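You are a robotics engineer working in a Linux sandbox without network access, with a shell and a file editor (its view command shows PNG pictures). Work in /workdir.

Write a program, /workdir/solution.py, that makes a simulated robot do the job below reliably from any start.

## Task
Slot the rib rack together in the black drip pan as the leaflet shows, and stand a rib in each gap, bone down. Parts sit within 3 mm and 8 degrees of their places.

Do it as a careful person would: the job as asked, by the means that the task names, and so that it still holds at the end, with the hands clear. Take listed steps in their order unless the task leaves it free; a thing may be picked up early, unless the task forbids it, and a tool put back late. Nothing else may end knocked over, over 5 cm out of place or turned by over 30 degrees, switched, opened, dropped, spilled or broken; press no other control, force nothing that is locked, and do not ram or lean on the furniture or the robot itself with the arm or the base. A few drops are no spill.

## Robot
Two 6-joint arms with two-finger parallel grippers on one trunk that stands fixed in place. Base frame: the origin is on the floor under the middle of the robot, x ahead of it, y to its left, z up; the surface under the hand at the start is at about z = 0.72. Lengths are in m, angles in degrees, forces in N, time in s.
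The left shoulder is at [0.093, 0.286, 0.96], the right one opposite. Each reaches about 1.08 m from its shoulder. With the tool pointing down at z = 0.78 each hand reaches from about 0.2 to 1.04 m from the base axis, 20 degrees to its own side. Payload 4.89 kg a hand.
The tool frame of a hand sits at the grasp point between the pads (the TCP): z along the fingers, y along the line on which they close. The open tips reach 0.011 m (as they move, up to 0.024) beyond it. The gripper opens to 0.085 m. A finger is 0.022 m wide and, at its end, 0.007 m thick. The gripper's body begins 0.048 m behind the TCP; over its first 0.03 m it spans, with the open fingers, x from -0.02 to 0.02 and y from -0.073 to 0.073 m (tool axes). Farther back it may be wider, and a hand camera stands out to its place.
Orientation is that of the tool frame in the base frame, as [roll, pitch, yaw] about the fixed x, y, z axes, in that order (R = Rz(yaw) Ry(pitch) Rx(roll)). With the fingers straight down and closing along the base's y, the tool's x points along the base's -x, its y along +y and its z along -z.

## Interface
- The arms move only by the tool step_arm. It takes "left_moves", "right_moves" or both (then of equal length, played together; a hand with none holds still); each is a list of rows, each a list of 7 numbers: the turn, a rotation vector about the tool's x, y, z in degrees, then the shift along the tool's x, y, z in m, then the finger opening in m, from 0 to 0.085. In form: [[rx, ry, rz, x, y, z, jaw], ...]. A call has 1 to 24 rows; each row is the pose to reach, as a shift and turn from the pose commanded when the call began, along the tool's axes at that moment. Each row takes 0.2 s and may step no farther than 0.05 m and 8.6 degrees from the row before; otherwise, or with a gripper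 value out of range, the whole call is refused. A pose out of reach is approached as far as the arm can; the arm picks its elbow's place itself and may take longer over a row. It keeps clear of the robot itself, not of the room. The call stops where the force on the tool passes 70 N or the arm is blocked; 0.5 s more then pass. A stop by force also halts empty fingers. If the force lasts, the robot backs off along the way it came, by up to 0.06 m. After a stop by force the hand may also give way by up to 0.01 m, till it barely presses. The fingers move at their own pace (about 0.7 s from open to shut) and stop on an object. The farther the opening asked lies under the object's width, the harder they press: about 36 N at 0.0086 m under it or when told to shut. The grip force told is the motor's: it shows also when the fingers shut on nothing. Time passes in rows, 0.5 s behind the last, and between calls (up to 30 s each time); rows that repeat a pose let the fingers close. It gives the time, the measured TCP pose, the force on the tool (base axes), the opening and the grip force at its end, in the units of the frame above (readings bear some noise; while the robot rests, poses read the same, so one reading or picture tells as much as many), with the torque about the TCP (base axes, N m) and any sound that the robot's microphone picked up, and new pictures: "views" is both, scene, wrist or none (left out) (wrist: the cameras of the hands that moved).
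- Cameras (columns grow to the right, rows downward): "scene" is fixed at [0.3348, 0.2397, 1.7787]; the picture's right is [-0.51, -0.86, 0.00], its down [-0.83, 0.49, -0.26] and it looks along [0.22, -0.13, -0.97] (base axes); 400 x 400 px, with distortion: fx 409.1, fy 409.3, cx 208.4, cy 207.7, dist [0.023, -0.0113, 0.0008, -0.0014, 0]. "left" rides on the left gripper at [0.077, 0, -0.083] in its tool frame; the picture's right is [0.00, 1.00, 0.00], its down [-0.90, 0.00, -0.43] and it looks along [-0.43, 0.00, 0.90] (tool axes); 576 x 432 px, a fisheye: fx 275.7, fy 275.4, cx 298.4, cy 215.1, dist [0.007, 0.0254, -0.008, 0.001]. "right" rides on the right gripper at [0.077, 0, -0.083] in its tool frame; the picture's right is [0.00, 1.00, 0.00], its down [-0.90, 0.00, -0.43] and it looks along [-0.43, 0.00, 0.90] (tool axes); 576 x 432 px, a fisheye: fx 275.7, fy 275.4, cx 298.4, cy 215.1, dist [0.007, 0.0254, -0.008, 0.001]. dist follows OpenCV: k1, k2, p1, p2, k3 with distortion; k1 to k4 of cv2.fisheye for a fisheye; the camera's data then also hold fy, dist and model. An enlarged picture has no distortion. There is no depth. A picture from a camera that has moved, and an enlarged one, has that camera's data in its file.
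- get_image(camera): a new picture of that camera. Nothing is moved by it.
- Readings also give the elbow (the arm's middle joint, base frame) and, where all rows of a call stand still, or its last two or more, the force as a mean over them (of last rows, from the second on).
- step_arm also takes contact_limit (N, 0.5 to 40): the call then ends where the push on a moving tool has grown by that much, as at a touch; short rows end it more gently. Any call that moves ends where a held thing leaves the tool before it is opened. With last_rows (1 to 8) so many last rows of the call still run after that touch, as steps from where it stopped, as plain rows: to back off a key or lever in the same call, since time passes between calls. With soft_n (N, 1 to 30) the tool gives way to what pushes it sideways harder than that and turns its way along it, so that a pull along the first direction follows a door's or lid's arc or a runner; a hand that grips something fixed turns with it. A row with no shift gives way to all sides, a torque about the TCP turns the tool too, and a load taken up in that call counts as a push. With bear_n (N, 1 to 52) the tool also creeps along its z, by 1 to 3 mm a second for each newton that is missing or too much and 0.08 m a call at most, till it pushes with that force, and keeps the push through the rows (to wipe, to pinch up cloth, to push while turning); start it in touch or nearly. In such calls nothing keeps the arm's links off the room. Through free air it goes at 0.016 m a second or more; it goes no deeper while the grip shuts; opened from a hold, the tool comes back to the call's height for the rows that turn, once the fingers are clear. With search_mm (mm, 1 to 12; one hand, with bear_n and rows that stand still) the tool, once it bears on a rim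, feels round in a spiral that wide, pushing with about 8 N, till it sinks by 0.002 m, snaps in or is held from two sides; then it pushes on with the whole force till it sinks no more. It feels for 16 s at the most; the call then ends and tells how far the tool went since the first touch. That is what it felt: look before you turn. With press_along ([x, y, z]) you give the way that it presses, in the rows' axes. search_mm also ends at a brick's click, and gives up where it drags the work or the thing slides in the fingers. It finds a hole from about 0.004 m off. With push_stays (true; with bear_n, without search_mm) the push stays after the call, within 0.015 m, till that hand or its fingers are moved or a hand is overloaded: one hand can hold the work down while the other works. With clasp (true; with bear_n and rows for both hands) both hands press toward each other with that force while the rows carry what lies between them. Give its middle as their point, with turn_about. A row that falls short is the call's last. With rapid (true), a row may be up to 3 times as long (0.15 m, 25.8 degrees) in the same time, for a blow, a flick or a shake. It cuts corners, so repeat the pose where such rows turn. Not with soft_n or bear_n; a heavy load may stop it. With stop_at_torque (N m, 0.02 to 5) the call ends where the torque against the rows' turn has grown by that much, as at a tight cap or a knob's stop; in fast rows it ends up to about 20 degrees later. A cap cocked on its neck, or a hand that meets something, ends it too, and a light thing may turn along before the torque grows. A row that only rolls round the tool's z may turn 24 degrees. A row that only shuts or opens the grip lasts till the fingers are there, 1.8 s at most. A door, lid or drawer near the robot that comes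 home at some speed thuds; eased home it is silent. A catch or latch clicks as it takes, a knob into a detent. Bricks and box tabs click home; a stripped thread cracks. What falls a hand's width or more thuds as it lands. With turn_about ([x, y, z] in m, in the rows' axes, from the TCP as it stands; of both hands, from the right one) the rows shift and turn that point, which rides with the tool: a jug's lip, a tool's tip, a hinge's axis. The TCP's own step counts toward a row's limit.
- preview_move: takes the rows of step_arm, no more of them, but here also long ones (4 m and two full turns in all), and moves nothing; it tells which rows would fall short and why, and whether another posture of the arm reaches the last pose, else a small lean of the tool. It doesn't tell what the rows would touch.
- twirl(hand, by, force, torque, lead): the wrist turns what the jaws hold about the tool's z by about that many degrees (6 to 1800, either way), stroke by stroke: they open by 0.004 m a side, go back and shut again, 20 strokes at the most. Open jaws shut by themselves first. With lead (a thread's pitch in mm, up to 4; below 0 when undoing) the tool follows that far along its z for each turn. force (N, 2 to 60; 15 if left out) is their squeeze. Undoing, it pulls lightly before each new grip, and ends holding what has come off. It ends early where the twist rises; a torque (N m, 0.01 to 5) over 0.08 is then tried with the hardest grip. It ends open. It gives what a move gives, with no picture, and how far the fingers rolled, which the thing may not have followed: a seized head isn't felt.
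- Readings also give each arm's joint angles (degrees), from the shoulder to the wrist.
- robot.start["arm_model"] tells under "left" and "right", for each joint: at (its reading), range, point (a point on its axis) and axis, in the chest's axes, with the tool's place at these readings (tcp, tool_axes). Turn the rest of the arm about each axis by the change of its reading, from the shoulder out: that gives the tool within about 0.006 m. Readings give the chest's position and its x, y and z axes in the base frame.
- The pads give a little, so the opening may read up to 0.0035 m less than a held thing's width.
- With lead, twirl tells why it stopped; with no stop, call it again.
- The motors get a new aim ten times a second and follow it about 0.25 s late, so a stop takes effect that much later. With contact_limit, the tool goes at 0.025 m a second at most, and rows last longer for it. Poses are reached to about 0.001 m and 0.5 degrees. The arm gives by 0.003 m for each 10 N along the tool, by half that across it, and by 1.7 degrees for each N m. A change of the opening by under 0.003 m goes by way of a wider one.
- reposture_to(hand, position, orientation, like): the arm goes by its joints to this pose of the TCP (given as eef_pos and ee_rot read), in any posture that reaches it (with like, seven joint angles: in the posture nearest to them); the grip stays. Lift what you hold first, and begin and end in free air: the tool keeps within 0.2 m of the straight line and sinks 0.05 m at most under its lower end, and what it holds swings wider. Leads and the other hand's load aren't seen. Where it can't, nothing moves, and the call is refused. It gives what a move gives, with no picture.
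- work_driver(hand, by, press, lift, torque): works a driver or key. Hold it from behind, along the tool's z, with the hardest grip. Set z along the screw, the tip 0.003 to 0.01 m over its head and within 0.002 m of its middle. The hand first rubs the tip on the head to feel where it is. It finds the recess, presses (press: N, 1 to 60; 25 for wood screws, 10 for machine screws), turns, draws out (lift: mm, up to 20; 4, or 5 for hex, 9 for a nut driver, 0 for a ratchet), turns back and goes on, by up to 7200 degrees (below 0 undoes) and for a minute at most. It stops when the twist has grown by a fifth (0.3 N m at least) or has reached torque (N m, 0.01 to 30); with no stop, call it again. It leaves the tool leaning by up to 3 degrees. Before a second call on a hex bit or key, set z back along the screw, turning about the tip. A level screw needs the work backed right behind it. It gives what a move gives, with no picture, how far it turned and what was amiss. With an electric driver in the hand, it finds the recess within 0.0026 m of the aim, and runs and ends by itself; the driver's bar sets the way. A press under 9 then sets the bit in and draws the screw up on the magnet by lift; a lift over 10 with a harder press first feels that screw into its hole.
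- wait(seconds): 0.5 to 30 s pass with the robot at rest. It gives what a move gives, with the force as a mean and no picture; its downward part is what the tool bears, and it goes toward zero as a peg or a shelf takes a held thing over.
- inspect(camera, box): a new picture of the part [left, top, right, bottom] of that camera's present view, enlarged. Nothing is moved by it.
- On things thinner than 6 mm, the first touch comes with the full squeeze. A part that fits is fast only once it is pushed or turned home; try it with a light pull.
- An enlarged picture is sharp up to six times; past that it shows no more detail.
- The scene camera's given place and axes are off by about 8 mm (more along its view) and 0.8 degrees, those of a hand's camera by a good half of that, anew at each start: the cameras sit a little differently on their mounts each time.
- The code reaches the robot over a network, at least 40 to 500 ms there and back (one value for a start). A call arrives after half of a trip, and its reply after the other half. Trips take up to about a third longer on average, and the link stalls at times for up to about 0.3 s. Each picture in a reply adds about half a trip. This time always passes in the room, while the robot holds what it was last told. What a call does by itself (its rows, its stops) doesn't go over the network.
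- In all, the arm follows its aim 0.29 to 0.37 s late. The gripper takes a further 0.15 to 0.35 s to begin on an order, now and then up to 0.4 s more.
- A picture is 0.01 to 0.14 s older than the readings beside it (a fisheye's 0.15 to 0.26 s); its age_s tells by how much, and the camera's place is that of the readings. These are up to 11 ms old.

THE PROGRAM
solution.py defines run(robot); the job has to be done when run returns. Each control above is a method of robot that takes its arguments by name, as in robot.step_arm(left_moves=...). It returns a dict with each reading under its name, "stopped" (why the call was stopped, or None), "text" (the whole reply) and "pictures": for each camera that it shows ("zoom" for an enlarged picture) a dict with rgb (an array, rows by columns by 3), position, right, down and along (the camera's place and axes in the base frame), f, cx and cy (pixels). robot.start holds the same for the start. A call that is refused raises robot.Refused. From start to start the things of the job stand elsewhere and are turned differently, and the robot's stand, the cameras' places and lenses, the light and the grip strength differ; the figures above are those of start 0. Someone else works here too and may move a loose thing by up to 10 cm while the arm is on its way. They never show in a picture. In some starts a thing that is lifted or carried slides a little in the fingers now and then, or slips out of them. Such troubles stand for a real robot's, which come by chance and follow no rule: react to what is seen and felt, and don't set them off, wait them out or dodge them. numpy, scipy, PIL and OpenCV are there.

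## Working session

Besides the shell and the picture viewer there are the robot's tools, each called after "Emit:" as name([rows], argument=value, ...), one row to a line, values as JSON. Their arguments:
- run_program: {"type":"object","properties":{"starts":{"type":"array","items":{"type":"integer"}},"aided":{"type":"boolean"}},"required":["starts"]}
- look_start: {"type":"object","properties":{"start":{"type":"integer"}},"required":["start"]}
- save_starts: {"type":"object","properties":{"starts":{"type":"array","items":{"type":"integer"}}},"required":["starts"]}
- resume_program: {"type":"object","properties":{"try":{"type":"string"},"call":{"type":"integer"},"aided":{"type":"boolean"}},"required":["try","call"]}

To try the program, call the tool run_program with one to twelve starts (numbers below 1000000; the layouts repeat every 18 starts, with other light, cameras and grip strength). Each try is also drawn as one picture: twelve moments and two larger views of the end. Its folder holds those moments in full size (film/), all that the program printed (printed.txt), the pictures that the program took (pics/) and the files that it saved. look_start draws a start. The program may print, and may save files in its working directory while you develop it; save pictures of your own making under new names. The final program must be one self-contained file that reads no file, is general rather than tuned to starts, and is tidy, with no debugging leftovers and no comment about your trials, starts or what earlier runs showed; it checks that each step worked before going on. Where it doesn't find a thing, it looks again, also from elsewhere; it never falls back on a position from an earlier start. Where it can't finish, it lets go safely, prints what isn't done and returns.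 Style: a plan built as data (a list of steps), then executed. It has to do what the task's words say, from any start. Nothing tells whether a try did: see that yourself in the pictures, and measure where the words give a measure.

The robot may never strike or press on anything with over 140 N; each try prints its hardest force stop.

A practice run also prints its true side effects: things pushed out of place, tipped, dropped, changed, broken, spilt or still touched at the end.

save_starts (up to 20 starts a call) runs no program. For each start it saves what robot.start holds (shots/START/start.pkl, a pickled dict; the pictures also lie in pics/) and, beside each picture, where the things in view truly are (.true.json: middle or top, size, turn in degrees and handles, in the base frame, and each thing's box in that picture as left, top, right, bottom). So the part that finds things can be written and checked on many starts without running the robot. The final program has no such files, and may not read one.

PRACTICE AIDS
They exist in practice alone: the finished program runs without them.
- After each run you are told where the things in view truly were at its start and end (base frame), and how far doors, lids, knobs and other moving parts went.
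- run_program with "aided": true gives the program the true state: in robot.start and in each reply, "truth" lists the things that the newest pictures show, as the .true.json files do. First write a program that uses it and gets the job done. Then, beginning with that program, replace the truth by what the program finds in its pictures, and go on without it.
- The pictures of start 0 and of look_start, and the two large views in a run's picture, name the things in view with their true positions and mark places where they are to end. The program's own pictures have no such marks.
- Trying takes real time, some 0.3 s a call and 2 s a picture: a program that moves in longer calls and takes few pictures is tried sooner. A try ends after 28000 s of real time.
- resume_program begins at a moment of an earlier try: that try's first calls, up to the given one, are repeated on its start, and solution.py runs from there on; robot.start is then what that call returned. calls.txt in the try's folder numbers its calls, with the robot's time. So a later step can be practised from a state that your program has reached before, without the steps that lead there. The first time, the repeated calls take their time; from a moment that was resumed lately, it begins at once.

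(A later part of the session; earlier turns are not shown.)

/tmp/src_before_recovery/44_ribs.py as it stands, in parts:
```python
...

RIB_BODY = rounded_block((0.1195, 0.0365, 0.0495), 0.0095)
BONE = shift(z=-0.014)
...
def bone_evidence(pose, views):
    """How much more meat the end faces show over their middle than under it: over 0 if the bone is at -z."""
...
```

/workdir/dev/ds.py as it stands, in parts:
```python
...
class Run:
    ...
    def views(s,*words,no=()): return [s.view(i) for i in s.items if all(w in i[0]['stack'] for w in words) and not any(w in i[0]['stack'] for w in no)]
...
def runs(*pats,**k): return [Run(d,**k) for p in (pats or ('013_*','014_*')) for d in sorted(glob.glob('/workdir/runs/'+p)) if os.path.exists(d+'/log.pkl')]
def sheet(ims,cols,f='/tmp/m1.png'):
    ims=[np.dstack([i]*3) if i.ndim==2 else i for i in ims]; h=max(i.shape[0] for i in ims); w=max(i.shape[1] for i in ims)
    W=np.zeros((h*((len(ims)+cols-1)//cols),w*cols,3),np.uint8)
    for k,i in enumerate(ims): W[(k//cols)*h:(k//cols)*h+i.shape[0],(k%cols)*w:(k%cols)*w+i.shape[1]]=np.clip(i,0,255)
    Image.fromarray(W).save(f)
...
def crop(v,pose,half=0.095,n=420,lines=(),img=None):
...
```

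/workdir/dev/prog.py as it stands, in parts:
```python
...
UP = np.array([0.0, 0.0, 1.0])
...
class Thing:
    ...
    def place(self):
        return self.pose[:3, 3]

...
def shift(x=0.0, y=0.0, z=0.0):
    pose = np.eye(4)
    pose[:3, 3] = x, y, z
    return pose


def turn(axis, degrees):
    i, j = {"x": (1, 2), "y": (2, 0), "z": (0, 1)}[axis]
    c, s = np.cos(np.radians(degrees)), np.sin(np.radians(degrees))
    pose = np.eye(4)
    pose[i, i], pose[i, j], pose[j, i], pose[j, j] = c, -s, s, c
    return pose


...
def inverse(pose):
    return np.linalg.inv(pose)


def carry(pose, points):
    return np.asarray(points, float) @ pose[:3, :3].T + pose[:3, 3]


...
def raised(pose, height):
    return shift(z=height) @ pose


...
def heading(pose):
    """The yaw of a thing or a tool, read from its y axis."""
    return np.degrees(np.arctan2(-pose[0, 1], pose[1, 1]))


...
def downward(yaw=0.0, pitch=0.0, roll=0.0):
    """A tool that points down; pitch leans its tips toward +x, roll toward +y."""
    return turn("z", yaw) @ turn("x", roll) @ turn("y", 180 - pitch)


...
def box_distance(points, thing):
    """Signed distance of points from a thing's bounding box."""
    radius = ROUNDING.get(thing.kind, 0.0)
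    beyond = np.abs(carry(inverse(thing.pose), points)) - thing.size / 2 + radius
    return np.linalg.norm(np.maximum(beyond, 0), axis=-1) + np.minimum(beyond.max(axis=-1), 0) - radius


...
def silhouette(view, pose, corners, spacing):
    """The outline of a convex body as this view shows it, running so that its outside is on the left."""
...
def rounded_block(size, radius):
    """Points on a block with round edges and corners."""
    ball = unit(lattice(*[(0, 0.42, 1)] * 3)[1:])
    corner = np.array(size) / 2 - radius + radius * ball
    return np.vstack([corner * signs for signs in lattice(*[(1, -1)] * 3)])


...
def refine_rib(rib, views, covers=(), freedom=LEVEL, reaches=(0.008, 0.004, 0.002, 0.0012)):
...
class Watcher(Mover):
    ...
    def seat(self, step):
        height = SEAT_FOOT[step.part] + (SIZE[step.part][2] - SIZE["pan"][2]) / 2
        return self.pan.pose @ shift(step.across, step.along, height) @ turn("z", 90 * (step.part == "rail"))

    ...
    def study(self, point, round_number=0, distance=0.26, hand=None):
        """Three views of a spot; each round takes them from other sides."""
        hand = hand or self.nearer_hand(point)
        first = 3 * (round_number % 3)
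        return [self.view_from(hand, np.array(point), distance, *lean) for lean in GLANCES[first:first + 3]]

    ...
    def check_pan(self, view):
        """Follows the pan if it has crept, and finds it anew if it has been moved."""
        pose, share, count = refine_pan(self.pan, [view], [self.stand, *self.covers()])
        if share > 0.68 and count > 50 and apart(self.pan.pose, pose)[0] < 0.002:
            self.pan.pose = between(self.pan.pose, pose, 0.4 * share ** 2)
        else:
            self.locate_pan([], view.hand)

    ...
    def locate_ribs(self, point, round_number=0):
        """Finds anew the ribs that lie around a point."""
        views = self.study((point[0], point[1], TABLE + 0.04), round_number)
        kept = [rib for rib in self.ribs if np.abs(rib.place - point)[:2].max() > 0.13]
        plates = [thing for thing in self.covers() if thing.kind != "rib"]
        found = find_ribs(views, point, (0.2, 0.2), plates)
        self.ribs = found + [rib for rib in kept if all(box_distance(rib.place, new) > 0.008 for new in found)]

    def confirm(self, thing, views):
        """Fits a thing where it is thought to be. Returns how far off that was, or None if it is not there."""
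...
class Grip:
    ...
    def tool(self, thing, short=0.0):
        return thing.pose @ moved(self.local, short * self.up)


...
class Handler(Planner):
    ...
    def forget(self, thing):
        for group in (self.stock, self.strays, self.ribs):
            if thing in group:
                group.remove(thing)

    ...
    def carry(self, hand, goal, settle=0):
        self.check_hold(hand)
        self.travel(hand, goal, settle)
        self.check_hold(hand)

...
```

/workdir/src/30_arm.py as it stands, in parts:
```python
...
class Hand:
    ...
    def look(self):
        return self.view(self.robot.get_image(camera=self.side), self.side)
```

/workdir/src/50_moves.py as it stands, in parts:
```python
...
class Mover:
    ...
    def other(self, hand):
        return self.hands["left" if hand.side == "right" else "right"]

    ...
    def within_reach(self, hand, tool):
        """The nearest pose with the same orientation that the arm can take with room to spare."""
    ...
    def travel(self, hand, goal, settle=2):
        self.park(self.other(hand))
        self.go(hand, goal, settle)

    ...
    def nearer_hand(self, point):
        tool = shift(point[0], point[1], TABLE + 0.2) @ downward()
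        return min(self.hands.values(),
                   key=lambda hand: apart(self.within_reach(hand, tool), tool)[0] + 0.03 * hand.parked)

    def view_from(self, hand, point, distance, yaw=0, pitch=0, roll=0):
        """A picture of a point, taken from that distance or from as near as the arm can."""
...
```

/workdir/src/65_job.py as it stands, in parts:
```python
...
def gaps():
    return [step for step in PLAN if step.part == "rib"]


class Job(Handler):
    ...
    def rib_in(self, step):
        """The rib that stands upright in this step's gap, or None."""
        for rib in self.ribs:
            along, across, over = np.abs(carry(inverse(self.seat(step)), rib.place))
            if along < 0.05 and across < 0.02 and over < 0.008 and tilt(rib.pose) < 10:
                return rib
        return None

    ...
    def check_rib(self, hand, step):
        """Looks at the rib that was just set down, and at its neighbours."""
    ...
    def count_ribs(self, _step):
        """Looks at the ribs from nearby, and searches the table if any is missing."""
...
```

```bash
cd /workdir && cat src/65_job.py src/70_plan.py dev/build.py dev/spy.py dev/slip.py dev/mini.py dev/lg.py
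```

```text
# ---------------------------------------------------------------- the steps

TRIES = 10


def gaps():
    return [step for step in PLAN if step.part == "rib"]


class Job(Handler):
    def __init__(self, robot):
        super().__init__(robot)
        self.free_spots = []

    def fit_plate(self, step):
        for _ in range(TRIES):
            try:
                hand = self.fetch_plate(step)
                if hand and self.insert(hand, step):
                    return
            except Dropped as drop:
                self.gather(step.part, drop.place)
        raise Trouble(f"a {step.part} could not be fitted")

    def plates_for(self, step):
        """The plates that may go to this seat, in the order of the stand; one that lies in the pan has to go first."""
        stock = sorted(self.stock, key=lambda plate: carry(inverse(self.stand.pose), plate.place) @ (0.1, 1, 0))
        plates = [plate for plate in stock + self.strays if plate.kind == step.part]
        return [plate for plate in plates if self.in_the_way(plate)] or plates

    def fetch_plate(self, step):
        """Takes the next plate that can be gripped, or else shifts one. Returns the hand that holds it, or None."""
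        plates, seat = self.plates_for(step), self.seat(step)
        for plate in plates:
            grip = self.plan_grip(plate, seat)
            if grip:
                hand = self.take(plate, grip)
                if not hand and not self.knows(plate):
                    self.gather(step.part, plate.place)
                return hand
        plates.sort(key=lambda plate: plate in self.stock)
        push = next(filter(None, (self.plan_push(plate, seat) for plate in plates)), None)
        near = self.shove(push) if push else (plates or [self.stand])[0].place
        self.strays = [plate for plate in self.strays if np.linalg.norm(plate.place - near) > 0.15]
        self.gather(step.part, near)
        return None

    def insert(self, hand, step):
        """Slots the held plate in, lets go and feels for its top. Returns whether it sits where it belongs."""
        for width in (4, 7, 10):
            if self.work_in(hand, self.lower(hand, step), width) < ENTRY[step.part] - 0.004:
                break
            self.carry(hand, raised(hand.aim, 0.06))
            self.locate_pan([], hand)
        else:
            raise Trouble(f"a {step.part} does not go in")
        self.let_go(hand)
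        if self.pan_dragged:
            hand.move(raised(hand.aim, 0.05))
            self.locate_pan([], hand)
        height = self.feel_height(hand, step)
        if height is None:
            self.gather(step.part, self.seat(step)[:3, 3])
        elif abs(height) > 0.0015:
            self.strays.append(Thing(step.part, raised(self.seat(step), height)))
        else:
            self.rack.append(step)
        return step in self.rack

    def rib_in(self, step):
        """The rib that stands upright in this step's gap, or None."""
        for rib in self.ribs:
            along, across, over = np.abs(carry(inverse(self.seat(step)), rib.place))
            if along < 0.05 and across < 0.02 and over < 0.008 and tilt(rib.pose) < 10:
                return rib
        return None

    def sits_well(self, step, play):
        rib = self.rib_in(step)
        if rib is None:
            return False
        angle = apart(levelled(rib.pose), self.seat(step))[1]
        return np.linalg.norm((rib.place - self.seat(step)[:3, 3])[:2]) < play and min(angle, 180 - angle) < 4

    def stand_rib(self, step):
        for attempt in range(TRIES):
            if self.sits_well(step, 0.0019 + 0.0001 * attempt):
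                return
            try:
                self.bring_rib(self.rib_in(step) or self.next_rib(step, attempt), step, attempt)
            except Dropped as drop:
                self.locate_ribs(drop.place)
        raise Trouble("a rib could not be stood in its gap")

    def next_rib(self, step, attempt):
        """The loose rib that is easiest to take; if none is known, one more spot of the table is searched."""
        standing = [self.rib_in(other) for other in gaps()]
        loose = [rib for rib in self.ribs if rib not in standing]
        if not loose:
            self.locate_ribs(self.pan.place + (*SPOTS[attempt % len(SPOTS)], 0), attempt // len(SPOTS))
            return None

        def effort(rib):
            grip = tilt(rib.pose) < 58 and self.plan_grip(rib, self.seat(step))
            return (grip.cost if grip else 50 + tilt(rib.pose)) - 300 * self.in_the_way(rib)

        return min(loose, key=effort)

    def bring_rib(self, rib, step, attempt):
        if rib is None:
            return
        place, grip = rib.pose, self.plan_grip(rib, self.seat(step))
        if grip is None:
            self.locate_ribs(self.rearrange(rib, step), attempt)
            return
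        hand = self.take(rib, grip)
        if hand:
            if place[2, 3] < TABLE + 0.04 and tilt(place) < 5:
                self.free_spots.append(place)
            self.lower(hand, step)
            self.let_go(hand)
            self.check_rib(hand, step)
        elif not self.knows(rib):
            self.locate_ribs(rib.place, attempt)

    def rearrange(self, rib, step):
        """Moves a rib that cannot be taken straight to its gap. Returns where to look for it then.

        It is set down where an earlier one stood, tipped onto its side if it is upside down, or pushed along.
        """
        others = self.things(but=rib)
        spots = [spot for spot in self.free_spots + [levelled(rib.pose)] * (tilt(rib.pose) > 130)
                 if all(box_distance(spot[:3, 3], other) > 0.03 for other in others if other.kind == "rib")]
        if tilt(rib.pose) > 130:
            goals = [raised(spot, 0.004) @ turn("x", roll) for spot in spots for roll in (132, -132)]
            grip = cheapest(self.choose_grip(rib, goal, others, "stray rib", 180) for goal in goals)
        else:
            grip = tilt(rib.pose) < 20 and cheapest(self.choose_grip(rib, spot, others, "far rib") for spot in spots)
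        if grip:
            if self.take(rib, grip):
                self.set_down(grip.hand, grip.goal)
            return rib.place
        push = self.plan_push(rib, self.seat(step))
        return self.shove(push) if push else rib.place

    def check_rib(self, hand, step):
        """Looks at the rib that was just set down, and at its neighbours."""
        hand.jaw = 0.085
        hand.move(raised(hand.aim, 0.06), settle=2)
        view, rib = hand.look(), Thing("rib", self.seat(step))
        self.ribs.append(rib)
        self.check_pan(view)
        if self.confirm(rib, [view]) is None:
            self.locate_ribs(rib.place)

    def count_ribs(self, _step):
        """Looks at the ribs from nearby, and searches the table if any is missing."""
        studied = []
        for rib in list(self.ribs):
            if all(np.abs(rib.place - spot).max() > 0.11 for spot in studied):
                group = [other.place for other in self.ribs if np.abs(other.place - rib.place).max() < 0.22]
                middle = (np.min(group, axis=0) + np.max(group, axis=0)) / 2
                studied.append(np.clip(middle, rib.place - 0.11, rib.place + 0.11))
                self.locate_ribs(studied[-1])
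        for spot in SPOTS:
            if len(self.ribs) < len(gaps()):
                self.locate_ribs(self.pan.place + (*spot, 0), 1)

    def inspect(self, _step):
        """Looks over the ribs till all stand well, and sets right any that a later one has nudged."""
        for round_number in range(5):
            views = self.study(self.pan.place + (0, 0, 0.05), 0, 0.25)
            self.locate_pan(views)
            for step in gaps():
                rib = self.rib_in(step)
                if rib is None or self.confirm(rib, views) is None:
                    self.locate_ribs(self.seat(step)[:3, 3], 1)
            amiss = [step for step in gaps() if not self.sits_well(step, 0.0022 + 0.0002 * round_number)]
            if not amiss:
                return
            for step in amiss:
                self.stand_rib(step)
        raise Trouble("the ribs do not stay in the middle of their gaps")

    def withdraw(self, _step=None):
        """Puts back what a hand still holds, and parks the hands."""
        for hand in sorted(self.hands.values(), key=lambda hand: hand.parked):
            if hand.load:
                with suppress(Dropped):
                    self.set_down(hand, hand.load.pose)
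            hand.jaw = 0.085 if hand.aim[2, 3] > CARRY_FOOT + 0.03 else hand.jaw
            hand.move(raised(hand.aim, max(CARRY_FOOT + 0.06 - hand.aim[2, 3], 0)))
            self.park(hand)
# ---------------------------------------------------------------- the plan

@dataclass(frozen=True)
class Step:
    """One step of the job: the method of Job that does it, and the part with its place in the pan."""

    name: str
    action: str
    part: str = ""
    across: float = 0.0
    along: float = 0.0


PLAN = [
    Step("finding the pan, the plates and the ribs", "survey"),
    *[Step(f"rail {n} in its clips", "fit_plate", "rail", across=across)
      for n, across in enumerate((0.035, -0.035), 1)],
    *[Step(f"divider {n} across the rails", "fit_plate", "divider", along=along)
      for n, along in enumerate((0.11, 0.055, 0.0, -0.055, -0.11), 1)],
    Step("a close look at the ribs", "count_ribs"),
    *[Step(f"a rib in gap {n}", "stand_rib", "rib", along=along)
      for n, along in enumerate((0.0825, 0.0275, -0.0275, -0.0825), 1)],
    Step("the last look at the ribs", "inspect"),
    Step("hands clear", "withdraw"),
]


def run(robot):
    job = Job(robot)
    for number, step in enumerate(PLAN):
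        try:
            getattr(job, step.action)(step)
        except (Trouble, robot.Refused) as reason:
            print(f"Stopped: {reason}. Not done: {'; '.join(left.name for left in PLAN[number:])}.")
            with suppress(Trouble, robot.Refused):
                job.withdraw()
            return
import sys,glob
parts=[open(f).read().rstrip('\n') for f in sorted(glob.glob('/workdir/src/[0-9]*.py'))]
src='\n\n\n'.join(parts)+'\n'
open('/workdir/dev/prog.py','w').write(src)
for extra in sys.argv[1:]: src+='\n\n'+open(f'/workdir/dev/{extra}.py').read()
open('/workdir/solution.py','w').write(src)
compile(src,'solution','exec'); print(len(src.split('\n')),'lines')
# ---- dev only: logging proxy
import pickle as _pk, sys as _sys, traceback as _tb
_K={'long slotted rail':'rail','divider plate':'divider','rubbed beef rib':'rib','black drip pan':'pan','grooved plate stand':'stand'}
class _Spy:
    log=[]; truth=[]; clock=0; n=0
    def __init__(s,r): s._r=r; s.start=r.start; s.Refused=r.Refused; s._keep('start',{},r.start)
    def _keep(s,name,kw,o):
        _Spy.clock=o.get('clock',_Spy.clock); _Spy.truth=[t for t in o.get('truth',[]) if t['name'] in _K]
        f=_sys._getframe(2); st=[]
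        while f is not None and len(st)<14: st.append(f.f_code.co_name); f=f.f_back
        d={k:v for k,v in o.items() if k not in('pictures','truth','arm_model','text')}
        d.update(call=_Spy.n,name=name,stack=st,truth=[{k:v for k,v in t.items() if k!='box'} for t in _Spy.truth],pics=list(o.get('pictures',{})),kw={k:(v if 'moves' not in k else (len(v),v[-1])) for k,v in kw.items()})
        d['notes']=[l for l in o.get('text','').split('\n') if any(w in l for w in('leant','sound','left the','short','reach','heard'))]
        if 'bear_n' in kw: d['text']=o.get('text','')
        _Spy.log.append(d); _Spy.n+=1
    def __getattr__(s,name):
        def call(**kw):
            o=getattr(s._r,name)(**kw); s._keep(name,kw,o); return o
        return call
def _note(*a): _Spy.log.append(dict(note=a,clock=_Spy.clock,call=_Spy.n-1))
def _watch(owner,name,show):
    f=getattr(owner,name) if owner else globals()[name]
    def g(*a,**k):
        try: r=f(*a,**k)
        except Exception as e: _note(name,'raised',repr(e)); raise
        _note(name,*show(r,*a)); return r
    if owner: setattr(owner,name,g)
    else: globals()[name]=g
_run=run
def run(robot):
    try: _run(_Spy(robot))
    except Exception: _note('crash',_tb.format_exc()); print(_tb.format_exc()[-200:])
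    finally: _pk.dump(_Spy.log,open('log.pkl','wb'))
_watch(Handler,'lower',lambda r,s,h,st:(st.name,r.copy(),h.measured[:3,3]-r[:3,3]))
_watch(Handler,'work_in',lambda r,s,h,g,w:(w,r))
_watch(Handler,'feel_height',lambda r,s,h,st:(st.name,r))
_watch(Handler,'take',lambda r,s,t,g:(t.kind,g.hand.side,r and r.side,t.pose.copy(),g.cost,g.local.copy()))
_watch(Handler,'shove',lambda r,s,p:(p.thing.pose.copy(),p.hand.side,p.stroke,p.cost))
_watch(Handler,'close_on',lambda r,s,t,g:(t.kind,g.hand.side,r,g.hand.width,g.hand.force,g.hand.held))
_watch(Handler,'hand_over',lambda r,s,h,g:(h.side,g.goal.copy()))
_watch(Watcher,'gather',lambda r,s,k,p:(k,s.missing(k),len(s.strays)))
_watch(None,'find_fallen',lambda r,*a:(r and r.pose.copy(),r and round(tilt(r.pose))))
_watch(Handler,'set_down',lambda r,s,h,p:(p.copy(),))
_watch(Watcher,'confirm',lambda r,s,t,v:(t.kind,r,t.pose.copy()))
_watch(Watcher,'locate_pan',lambda r,s,*a:(s.pan.pose.copy(),))
_watch(Watcher,'check_pan',lambda r,s,*a:(s.pan.pose.copy(),))
_watch(Watcher,'locate_plates',lambda r,s,*a:(s.stand.pose.copy(),''.join(p.kind[0] for p in s.stock)))
_watch(Watcher,'locate_ribs',lambda r,s,*a:(len(s.ribs),[(*np.round(x.place,3).tolist(),round(tilt(x.pose))) for x in s.ribs]))
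_watch(Watcher,'survey',lambda r,s,*a:(len(s.ribs),s.leaflet and s.leaflet.pose.copy()))
_watch(None,'calibrate',lambda r,v:(len(r),_pk.dump({x.hand.side:x.hand.mount for x in v},open('mount.pkl','wb'))))
# ---- dev only: lets go of chosen parts at a random moment of their way
class _Slip:
    rng=None; plan={}; picks=0; left=None
_play=Hand.play
def _slipping(self,poses,**o):
    if self.load is None or _Slip.left is None or o: return _play(self,poses,**o)
    if _Slip.left>=len(poses): _Slip.left-=len(poses); return _play(self,poses,**o)
    n,_Slip.left=_Slip.left,None; back=inverse(self.aim); part=poses[:min(n+4,24)]; n=min(n,len(part)-1)
    rows=[[*map(float,np.degrees(c[3:])),*map(float,c[:3]),float(self.jaw if k<n else min(self.width+0.012,0.085))] for k,c in enumerate(untwist(back@p) for p in part)]
    self.reply=self.robot.step_arm(**{self.side+'_moves':rows})
    self.reply=self.robot.step_arm(**{self.side+'_moves':[[0,0,0,0,0,0,float(self.jaw)]]})
    self.aim,self.readings=self.measured,0; _note('SLIP',self.load.kind,self.aim.copy())
    return 'the held thing left the tool'
Hand.play=_slipping
_lift=Handler.lift
def _arming(self,thing,grip):
    _Slip.left=_Slip.plan.get(_Slip.picks); _Slip.picks+=1
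    return _lift(self,thing,grip)
Handler.lift=_arming
# ---- dev only: lays parts flat, then recovers them
def _mini(robot):
    job=Job(robot); job.survey(None); plates=[s for s in PLAN if s.action=='fit_plate']
    def lay(thing,s,goal):
        grip=job.plan_grip(thing,job.seat(s)); hand=job.take(thing,grip)
        if abs(heading(goal@hand.held))>100: goal=goal@turn('z',180)
        job.carry(hand,raised(goal@hand.held,0.1)); hand.move(raised(goal@hand.held,0.03)); hand.move(goal@hand.held,step=0.005,contact_limit=5)
        hand.load=None; hand.set_jaw(0.085 if thing.kind=='rib' else 0.04); hand.move(hand.aim@shift(z=-0.06),step=0.015); hand.move(raised(hand.aim,0.08))
        return goal[:3,3]
    try:
        job.fit_plate(plates[0])
        job.gather('rail',lay(job.plates_for(plates[1])[0],plates[1],job.stand.pose@shift(0,-0.05,0.034)@turn('x',25)))
        job.fit_plate(plates[1])
        job.gather('divider',lay(job.plates_for(plates[2])[0],plates[2],job.stand.pose@shift(-0.05,-0.04,0.046)@turn('x',25)))
        job.plates_for=lambda s:list(job.strays)
        job.fit_plate(plates[2]); del job.plates_for
        job.fit_plate(plates[3]); job.count_ribs(None)
        rib=job.next_rib(gaps()[0],0); p=lay(rib,gaps()[0],raised(rib.pose,0.008)@turn('x',44))
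        job.locate_ribs(p); job.ribs=[min(job.ribs,key=lambda r:np.linalg.norm(r.place-p))]
        job.stand_rib(gaps()[0])
    except (Trouble,Dropped) as e: print(repr(e))
    job.withdraw()
_run=_mini
import pickle,sys,glob,numpy as np
np.set_printoptions(suppress=True,precision=4,linewidth=200)
def L(d): return pickle.load(open(glob.glob(f'/workdir/runs/{d}*')[0]+'/log.pkl','rb'))
def side(e): return 'left' if 'left_moves' in e.get('kw',{}) or e.get('kw',{}).get('camera')=='left' else 'right'
if __name__=='__main__':
    log=L(sys.argv[1]); a,b=(int(sys.argv[2]),int(sys.argv[3])) if len(sys.argv)>3 else (0,-1)
    kind=sys.argv[4] if len(sys.argv)>4 else None; last={}
    for e in log:
        if 'note' in e:
            n=e['note']
            if n[0]=='crash': n=(n[0],n[1][-120:].replace('\n',' '))
            if b<0 or a<=e['call']<=b: print(e['call'],round(e['clock']),*[(np.round(x[:3,3],4) if getattr(x,'shape',0)==(4,4) else round(float(x),4) if isinstance(x,float) else x) for x in n][:6])
            continue
        if e['notes'] or (e.get('stopped') and 'as much as' not in e['stopped']): print('  !!',e['call'],e.get('clock'),[s for s in e['stack'] if s not in('play','move','g','call')][:3],e['notes'],(e.get('stopped') or '')[:90])
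        if a<=e['call']<=b:
            s=side(e); st=[x for x in e['stack'] if x not in('play','move','g','call','run')][:2]
            if s+'_eef_pos' in e: print(e['call'],e['clock'],s[0],*st,e[s+'_eef_pos'],e[s+'_ee_rot'],'w',e[s+'_width'],'F',e[s+'_force'],'STOP' if e['stopped'] else '',end=' ')
            else: print(e['call'],'pic',s[0],*st,end=' ')
            if kind:
                now={tuple(t['centre'])+(t['yaw'],t['tilt']) for t in e['truth'] if kind in t['name']}
                print(*[x for x in now if x not in last],end=''); last.update(dict.fromkeys(now))
            print()
```

```bash
cd /workdir && python3 dev/build.py spy && cat dev/offline.py && cat dev/ds.py && ls runs | tail -30
```

```text
1987 lines
from ds import *
from reach import truth
class R: pass
_ST={}
def stands():
    if not _ST:
        for d in sorted(glob.glob('/workdir/runs/01[4-9]_*')):
            if not os.path.exists(d+'/log.pkl'): continue
            n=int(d.split('start')[1])%18
            for e in pickle.load(open(d+'/log.pkl','rb')):
                T=things(e.get('truth',[]))
                if n not in _ST and sum(t.kind in('rail','divider') for t in T)==7 and any(t.kind=='stand' for t in T): _ST[n]=T
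    return _ST
def job(i):
    r=R(); r.start=pickle.load(open(f'/workdir/shots/{i}/start.pkl','rb')); j=Job(r)
    T=things([t for t in truth(i) if 'centre' in t]); g=lambda k:[t for t in T if t.kind==k]
    j.pan=(g('pan') or [find_pan(j.first_views)[0]])[0]; j.stand=(g('stand') or [None])[0]; j.ribs=g('rib'); j.shrub=j.pan.place[:2]+SHRUB_CORNER
    j.leaflet=Thing('leaflet',shift(j.pan.place[0]+0.24,j.pan.place[1],TABLE)@turn('z',90)@turn('x',20)@shift(0,-0.04,0.14))
    j.stock=g('rail')+g('divider')
    if j.stand is not None and len(j.stock)<7:
        j.stock=[Thing('rail',j.stand.pose@shift(0,y,0.0155)) for y in(-0.07,-0.035)]+[Thing('divider',j.stand.pose@shift(x,y,0.0295)) for x,y in((-.076,0),(.076,0),(-.076,.035),(.076,.035),(-.076,.07))]
    return j
def regular(i):
    j=job(i); out=[]; t0=time.time()
    if j.stand is None: return f'{i} no stand'
    for st in PLAN:
        if st.action!='fit_plate': continue
        for _ in range(2):
            P=j.plates_for(st); g=None
            for p in P:
                g=j.plan_grip(p,j.seat(st))
                if g: break
            if g: out.append(f"{g.hand.side[0]}{g.cost:.1f}"); j.forget(p); j.rack.append(st); break
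            u=j.plan_push(P[0],j.seat(st))
            if not u: out.append('NOPUSH'); break
            out.append(f"[{u.hand.side[0]} {np.linalg.norm(u.stroke)*1000:.0f} t{180-tilt(u.tool):.0f} h{heading(u.tool):.0f} {u.cost:.1f}]"); P[0].pose=moved(P[0].pose,u.stroke-0.01*unit(u.stroke))
    loose=list(j.ribs); out.append('|')
    for st in gaps():
        gs=[(j.plan_grip(r,j.seat(st)),r) for r in loose]
        if not gs: break
        g,r=min(gs,key=lambda x:x[0].cost if x[0] else 99); loose.remove(r)
        out.append(f"{g.hand.side[0]}{g.cost:.1f}" if g else 'none'+str(r.place[:2])); r.pose=j.seat(st)
    return ' '.join([str(i),str(j.pan.place[:2]),*out,f'{time.time()-t0:.0f}s'])
if __name__=='__main__':
    from multiprocessing import Pool
    with Pool(2) as p:
        for l in p.imap(regular,range(18)): print(l)
import sys,os,json,glob,pickle,importlib,time
sys.path.insert(0,'/workdir/dev')
import subprocess
parts=[open(f).read().rstrip('\n') for f in sorted(glob.glob('/workdir/src/[0-9]*.py'))]
open('/workdir/dev/prog.py','w').write('\n\n\n'.join(parts)+'\n')
from prog import *
import prog
from PIL import Image
np.set_printoptions(suppress=True,precision=2,linewidth=200)
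K={'long slotted rail':'rail','divider plate':'divider','rubbed beef rib':'rib','black drip pan':'pan','grooved plate stand':'stand'}
class H:
    def __init__(s,side): s.side=side; s.mount=np.eye(4); s.load=None
def things(T):
    out=[]
    for t in T:
        if t['name'] not in K: continue
        k=K[t['name']]; x=Thing(k,shift(*t['centre'])@turn('z',(t['yaw']+(90 if k in('pan','stand') else 0)+90)%180-90)); x.tilt=t['tilt']; out.append(x)
    return out
class Run:
    def __init__(s,name,cal=True):
        s.dir=glob.glob(f'/workdir/runs/{name}')[0] if not name.startswith('/') else name; s.name=os.path.basename(s.dir)
        s.log=pickle.load(open(s.dir+'/log.pkl','rb')); s.hands={k:H(k) for k in('left','right')}; s.items=[]; last=None
        for e in s.log:
            if 'note' in e: continue
            if 'left_eef_pos' in e: last=e
            for p in e['pics']:
                side=p if p!='zoom' else e['kw']['camera']
                if side in s.hands: s.items.append((e,last,p,side))
        s.files={}
        for p in('left','right','zoom'):
            fs=sorted(glob.glob(f'{s.dir}/pics/*_{p}.png'),key=lambda f:int(os.path.basename(f).split('_')[0])); its=[i for i in s.items if i[2]==p]
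            if len(fs)!=len(its): print('count',s.name,p,len(fs),len(its))
            for f,i in zip(fs,its): s.files[i[0]['call'],p]=f[:-4]
        s.items=[i for i in s.items if (i[0]['call'],i[2]) in s.files]
        f=s.dir+'/mount.pkl'
        if cal and os.path.exists(f):
            for k,m in pickle.load(open(f,'rb')).items(): s.hands[k].mount=m
    def view(s,item):
        e,last,p,side=item; f=s.files[e['call'],p]
        d=json.load(open(f+'.json')); d['rgb']=np.array(Image.open(f+'.png').convert('RGB'))
        T=shift(*last[side+'_eef_pos']); T[:3,:3]=Rotation.from_euler('xyz',last[side+'_ee_rot'],degrees=True).as_matrix()
        v=View(s.hands[side],d,T,last[side+'_width']); v.call=e['call']; v.truth=things(e['truth']); v.stack=e['stack']; v.run=s
        v.get=lambda k:[t for t in v.truth if t.kind==k]
        return v
    def views(s,*words,no=()): return [s.view(i) for i in s.items if all(w in i[0]['stack'] for w in words) and not any(w in i[0]['stack'] for w in no)]
    def start(s): return [s.view(i) for i in s.items if i[0]['call']==0]
    def at(s,c): return [s.view(i) for i in s.items if i[0]['call']==c][0]
def runs(*pats,**k): return [Run(d,**k) for p in (pats or ('013_*','014_*')) for d in sorted(glob.glob('/workdir/runs/'+p)) if os.path.exists(d+'/log.pkl')]
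def sheet(ims,cols,f='/tmp/m1.png'):
    ims=[np.dstack([i]*3) if i.ndim==2 else i for i in ims]; h=max(i.shape[0] for i in ims); w=max(i.shape[1] for i in ims)
    W=np.zeros((h*((len(ims)+cols-1)//cols),w*cols,3),np.uint8)
    for k,i in enumerate(ims): W[(k//cols)*h:(k//cols)*h+i.shape[0],(k%cols)*w:(k%cols)*w+i.shape[1]]=np.clip(i,0,255)
    Image.fromarray(W).save(f)
def shot(i):
    from reach import truth
    st=pickle.load(open(f'/workdir/shots/{i}/start.pkl','rb')); out=[]
    for side in('left','right'):
        T=shift(*st[side+'_eef_pos']); T[:3,:3]=Rotation.from_euler('xyz',st[side+'_ee_rot'],degrees=True).as_matrix()
        v=View(H(side),st['pictures'][side],T,0.085); v.truth=things([t for t in truth(i) if 'centre' in t]); v.get=lambda k,v=v:[t for t in v.truth if t.kind==k]; out.append(v)
    return out
def crop(v,pose,half=0.095,n=420,lines=(),img=None):
    c=pose[:3,3]; z=unit(c-v.eye); x=unit(pose[:3,0]-z*(z@pose[:3,0])); y=np.cross(z,x); g=np.linspace(-half,half,n)
    W=c+g[None,:,None]*x+g[:,None,None]*y
    im=np.ascontiguousarray(np.clip(v.sample(v.rgb if img is None else img,W),0,255).astype(np.uint8))
    if im.ndim==2: im=np.dstack([im]*3)
    for P,col in lines:
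        r=P-v.eye; r=r/(r@z)[:,None]*np.linalg.norm(c-v.eye)+v.eye-c
        for a,b in zip(r@x,r@y): cv2.circle(im,(int(round((a+half)/2/half*(n-1))),int(round((b+half)/2/half*(n-1)))),1,col,-1)
    return im
011_start32
011_start33
013_start38
014_start36
014_start41
014_start43
014_start45
014_start48
014_start50
014_start53
015_start43
016_start54
017_start59
017_start66
017_start71
018_start73
018_start74
018_start75
018_start76
018_start78
018_start79
018_start80
018_start81
018_start82
018_start83
018_start85
018_start87
019_start103
019_start94
019_start99
```

```bash
cd /workdir/dev && export OMP_NUM_THREADS=1 OPENBLAS_NUM_THREADS=1 && time timeout 550 python3 offline.py 2>&1 | tail -40
```

```text
0 [0.71 0.04] l0.2 l1.4 r0.4 r5.0 l0.4 l0.4 [l 160 t28 h-88 3.0] l0.5 | r0.2 r0.2 r0.2 r0.2 3s
1 [ 0.76 -0.01] l0.2 l2.1 r0.4 r5.9 r0.4 r1.5 [l 160 t28 h-82 2.9] r0.4 | r0.2 r0.2 r0.2 r0.6 3s
2 [ 0.76 -0.01] l0.2 l3.4 r0.4 r1.5 l1.5 [l 160 t28 h-109 2.9] r0.4 [l 190 t28 h-84 3.4] r0.4 | r0.2 r0.2 r0.2 r1.5 4s
3 no stand
4 [ 0.76 -0.06] r0.2 r0.9 r0.0 r1.4 r0.4 r2.3 r0.4 | r0.2 r0.2 r0.2 r0.5 1s
5 [ 0.76 -0.06] r0.2 r2.1 r0.0 r2.2 r0.4 r3.2 r0.4 | r0.2 r0.2 r0.2 none[ 1.   -0.26] 1s
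6 [ 0.76 -0.01] l0.2 l1.0 r0.4 r3.7 r0.4 r4.8 r1.4 | r0.2 r0.2 r0.2 r0.5 1s
7 [0.76 0.09] l0.2 l0.9 l0.4 l2.8 l0.4 l5.7 l0.4 | l0.2 r0.2 r0.2 r0.2 1s
8 [ 0.76 -0.02] l0.2 r2.1 r0.4 r3.7 r0.4 l0.8 [l 160 t28 h-90 2.9] r0.4 | r0.2 r0.2 r0.2 r0.2 1s
9 [ 0.76 -0.21] r0.2 r0.9 r0.0 r0.0 r0.0 r0.4 r0.0 | r0.2 r0.2 r0.2 r0.2 0s
10 [0.76 0.04] l0.2 l1.3 r1.4 l1.4 l1.4 [l 190 t28 h-93 3.4] l0.4 [l 70 t28 h-93 6.2] l5.2 | r0.2 r0.2 r0.2 r1.4 3s
11 [ 0.76 -0.11] r0.5 r3.8 r0.4 r2.9 r0.4 r4.8 r1.2 | r0.1 r0.2 r0.2 r0.6 1s
12 [ 0.76 -0.01] l0.2 l2.2 r1.4 r4.2 l3.8 [l 160 t28 h-117 3.9] r1.4 [l 70 t28 h-117 30.0] [l 110 t28 h-92 4.8] | r0.2 r0.2 r0.2 r0.4 6s
13 [ 0.71 -0.11] r0.2 r0.9 r0.0 r1.5 r0.0 r1.5 r0.0 | r0.2 r0.2 r0.2 r0.2 0s
14 [ 0.76 -0.01] r0.2 l2.0 r0.4 r3.7 l0.6 l0.4 [l 70 t28 h-94 3.3] r2.3 | r0.1 r0.2 r1.4 r2.8 2s
15 [0.71 0.04] l0.2 l0.9 r0.4 r5.8 r1.4 l1.4 [l 190 t28 h-90 3.5] l0.5 | r0.1 r0.2 r0.2 r0.5 1s
16 [ 0.76 -0.01] l0.2 l1.7 r1.2 r1.5 r2.3 [l 110 t28 h-110 3.1] r1.5 [l 160 t28 h-110 4.0] r1.5 | r0.2 r0.2 r0.2 r1.4 4s
17 [ 0.76 -0.01] l0.2 l3.2 r0.4 r4.3 l1.1 l0.8 [l 70 t28 h-93 4.1] r3.1 | r0.2 l2.8 r3.6 r0.2 13s
real	0m28.706s
user	0m26.364s
sys	0m0.873s
```

```bash
cd /workdir/dev && export OMP_NUM_THREADS=1 OPENBLAS_NUM_THREADS=1 && cat > e7.py <<'EOF'
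from ds import *
D=[]
for r in runs('016_*','017_*','018_*'):
    for v in r.views('check_rib',no=('locate_ribs','locate_pan')):
        ribs=[t for t in v.get('rib') if t.place[2]>0.77]
        if not ribs: continue
        t=min(ribs,key=lambda t:np.linalg.norm(t.place-v.tool[:3,3]))
        D.append((v,t,[x for x in v.truth if x.kind in('rib','rail','divider') and x is not t]))
print(len(D))
def ev(size,rad,dz=0):
    prog.RIB_BODY=rounded_block(size,rad)+(0,0,dz); E=[]
    for v,t,c in D:
        pose,share,count=refine_rib(Thing('rib',t.pose@shift(0.001,0.001)),[v],c)
        e=carry(inverse(t.pose),pose[:3,3]); s=np.sign(carry(inverse(t.pose),v.eye)[0])
        E.append([e[0]*s*1000,e[1]*s*1000,share*100,count])
    E=np.array(E); print(size,rad,dz,'mean',E.mean(0),'sd',E.std(0),'max',np.abs(E).max(0)[:2])
    return E
E=ev((0.1195,0.0365,0.0495),0.0095)
print(carry(inverse(D[0][1].pose),D[0][0].eye))
for size,rad in (((0.1195,0.0365,0.052),0.0095),((0.1215,0.0365,0.0495),0.0095),((0.12,0.038,0.052),0.011),((0.12,0.038,0.052),0.009),((0.1175,0.0365,0.0495),0.0095)): ev(size,rad)
EOF
python3 e7.py
```

```text
21
(0.1195, 0.0365, 0.0495) 0.0095 0 mean [  1.    -0.39  94.99 103.81] sd [0.61 0.46 2.66 3.49] max [1.91 1.11]
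[-0.08  0.01  0.21]
(0.1195, 0.0365, 0.052) 0.0095 0 mean [  1.14  -0.42  93.49 102.71] sd [0.71 0.48 4.03 3.95] max [2.4  1.11]
(0.1215, 0.0365, 0.0495) 0.0095 0 mean [ 0.08 -0.39 85.43 93.9 ] sd [0.72 0.46 4.17 5.1 ] max [1.5  1.01]
(0.12, 0.038, 0.052) 0.011 0 mean [ 0.82 -0.39 85.86 95.24] sd [0.6  0.42 7.88 7.81] max [1.92 1.05]
(0.12, 0.038, 0.052) 0.009 0 mean [-0.53 -0.38 63.01 71.33] sd [0.69 0.42 7.49 7.97] max [2.51 1.18]
(0.1175, 0.0365, 0.0495) 0.0095 0 mean [ 1.75 -0.42 88.52 95.86] sd [0.65 0.47 5.54 7.01] max [3.15 1.08]
```

```bash
cd /workdir/dev && export OMP_NUM_THREADS=1 OPENBLAS_NUM_THREADS=1 && sed -i '/^E=ev/,$d' e7.py && cat >> e7.py <<'EOF'
def ev2(B,name):
    prog.RIB_BODY=B; E=[]
    for v,t,c in D:
        pose,share,count=refine_rib(Thing('rib',t.pose@shift(0.001,0.001)),[v],c)
        e=carry(inverse(t.pose),pose[:3,3]); s=np.sign(carry(inverse(t.pose),v.eye)[0])
        E.append([e[0]*s*1000,e[1]*s*1000,share*100,count])
    E=np.array(E); print(name,'mean',E.mean(0),'sd',E.std(0),'max',np.abs(E).max(0)[:2])
for size,rad in (((0.1195,0.0365,0.0495),0.0095),((0.12,0.037,0.0495),0.0105),((0.1205,0.0365,0.0495),0.0105),((0.121,0.037,0.049),0.0115),((0.1205,0.037,0.048),0.0095)):
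    ev2(rounded_block(size,rad),(size,rad))
v,t,c=D[3]
B=rounded_block((0.1195,0.0365,0.0495),0.0095)
ims=[]
for v,t,c in D[::4][:6]:
    P,_=silhouette(v,t.pose,B,0.003)
    ims.append(crop(v,t.pose,0.085,480,[(carry(t.pose,P),(0,255,0))]))
sheet(ims,3)
EOF
python3 e7.py
```

```text
21
((0.1195, 0.0365, 0.0495), 0.0095) mean [  1.    -0.39  94.99 103.81] sd [0.61 0.46 2.66 3.49] max [1.91 1.11]
((0.12, 0.037, 0.0495), 0.0105) mean [  0.95  -0.41  95.9  104.14] sd [0.58 0.44 3.16 4.57] max [2.03 1.  ]
((0.1205, 0.0365, 0.0495), 0.0105) mean [  1.05  -0.4   93.32 100.1 ] sd [0.64 0.45 4.09 5.54] max [2.31 1.01]
((0.121, 0.037, 0.049), 0.0115) mean [ 0.98 -0.42 91.67 98.38] sd [0.6  0.45 5.18 6.67] max [2.41 1.04]
((0.1205, 0.037, 0.048), 0.0095) mean [  0.31  -0.41  94.03 103.62] sd [0.62 0.44 4.18 4.18] max [1.55 1.02]
```

View /tmp/m1.png

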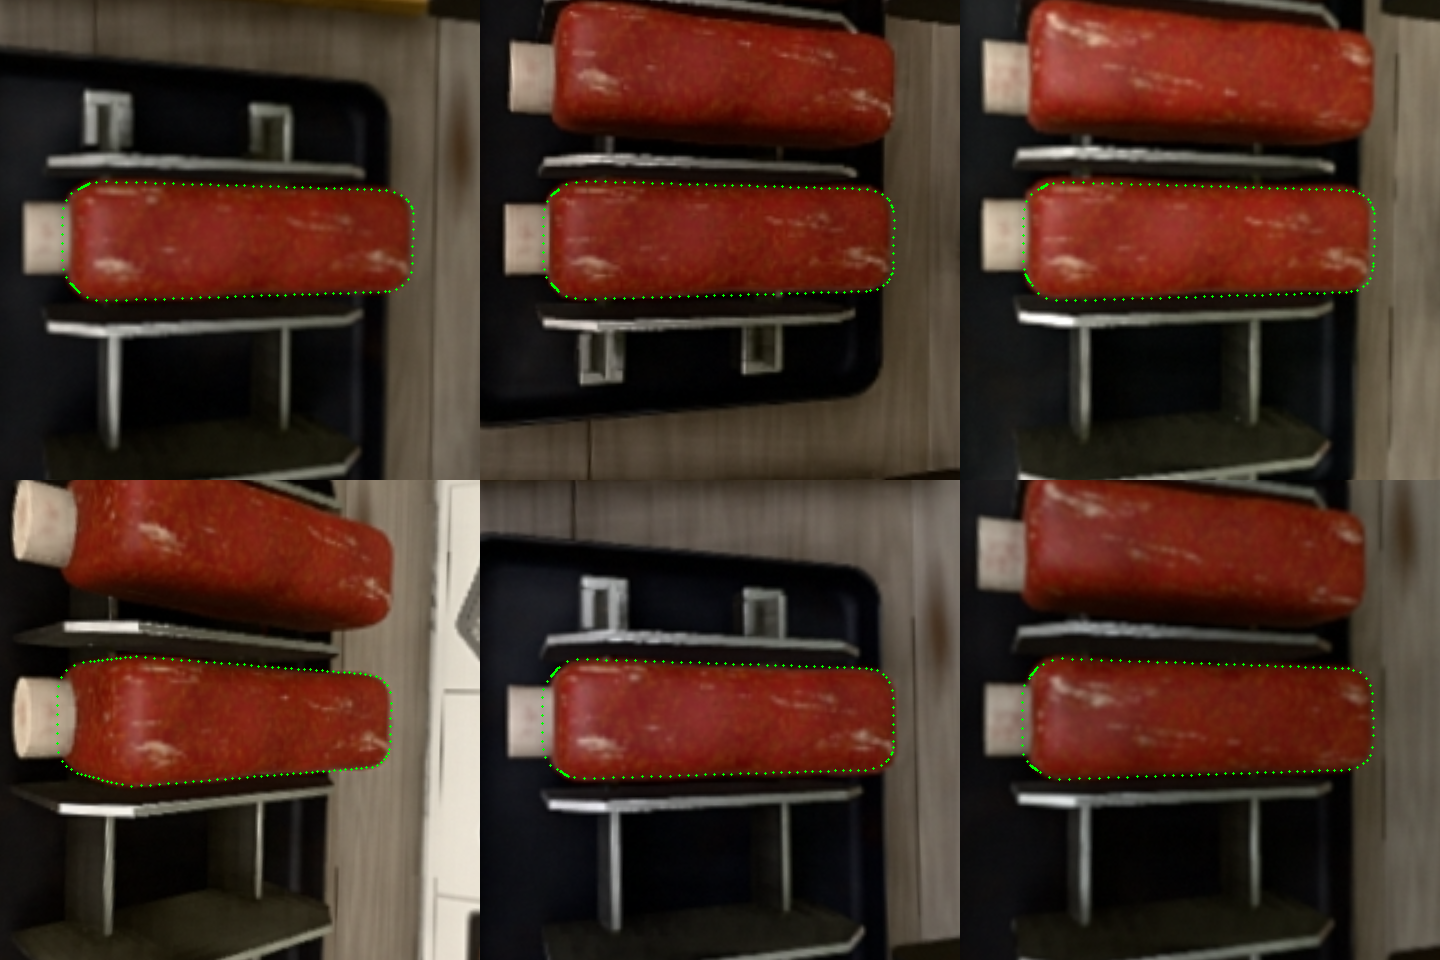

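```bash
cd /workdir && python3 - <<'EOF'
import re
p='src/44_ribs.py'; s=open(p).read()
s=s.replace("rounded_block((0.1195, 0.0365, 0.0495), 0.0095)","rounded_block((0.1205, 0.037, 0.048), 0.0095)")
open(p,'w').write(s)
p='src/65_job.py'; s=open(p).read()
a=s.index("    def check_rib("); b=s.index("    def count_ribs(")
s=s[:a]+'''    def check_rib(self, hand, step):
        """Looks from straight above at the rib in a gap."""
        hand.jaw = 0.085
        self.travel(hand, self.within_reach(hand, raised(self.seat(step), 0.106) @ downward()))
        view = hand.look()
        self.forget(self.rib_in(step))
        self.check_pan(view)
        rib = Thing("rib", self.seat(step))
        if self.confirm(rib, [view]) is None:
            self.locate_ribs(rib.place)
        else:
            self.ribs = [rib] + [other for other in self.ribs if box_distance(other.place, rib) > 0]

'''+s[b:]
a=s.index("        for round_number in range(5):\n            views = self.study(self.pan.place + (0, 0, 0.05)"); b=s.index("            amiss = [")
s=s[:a]+'''        for round_number in range(5):
            hand = self.nearer_hand(self.pan.place)
            for step in gaps():
                self.check_rib(hand, step)
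            ends = self.view_from(hand, self.pan.place + 0.05 * UP, 0.25, heading(self.pan.pose), 28)
            for rib in filter(None, map(self.rib_in, gaps())):
                if bone_evidence(rib.pose, [ends]) < -0.15:
                    rib.pose = rib.pose @ turn("x", 180)
'''+s[b:]
s=s.replace("for roll in (132, -132)","for roll in (125, -125)")
open(p,'w').write(s)
EOF
python3 dev/build.py spy
```

```text
1991 lines
```

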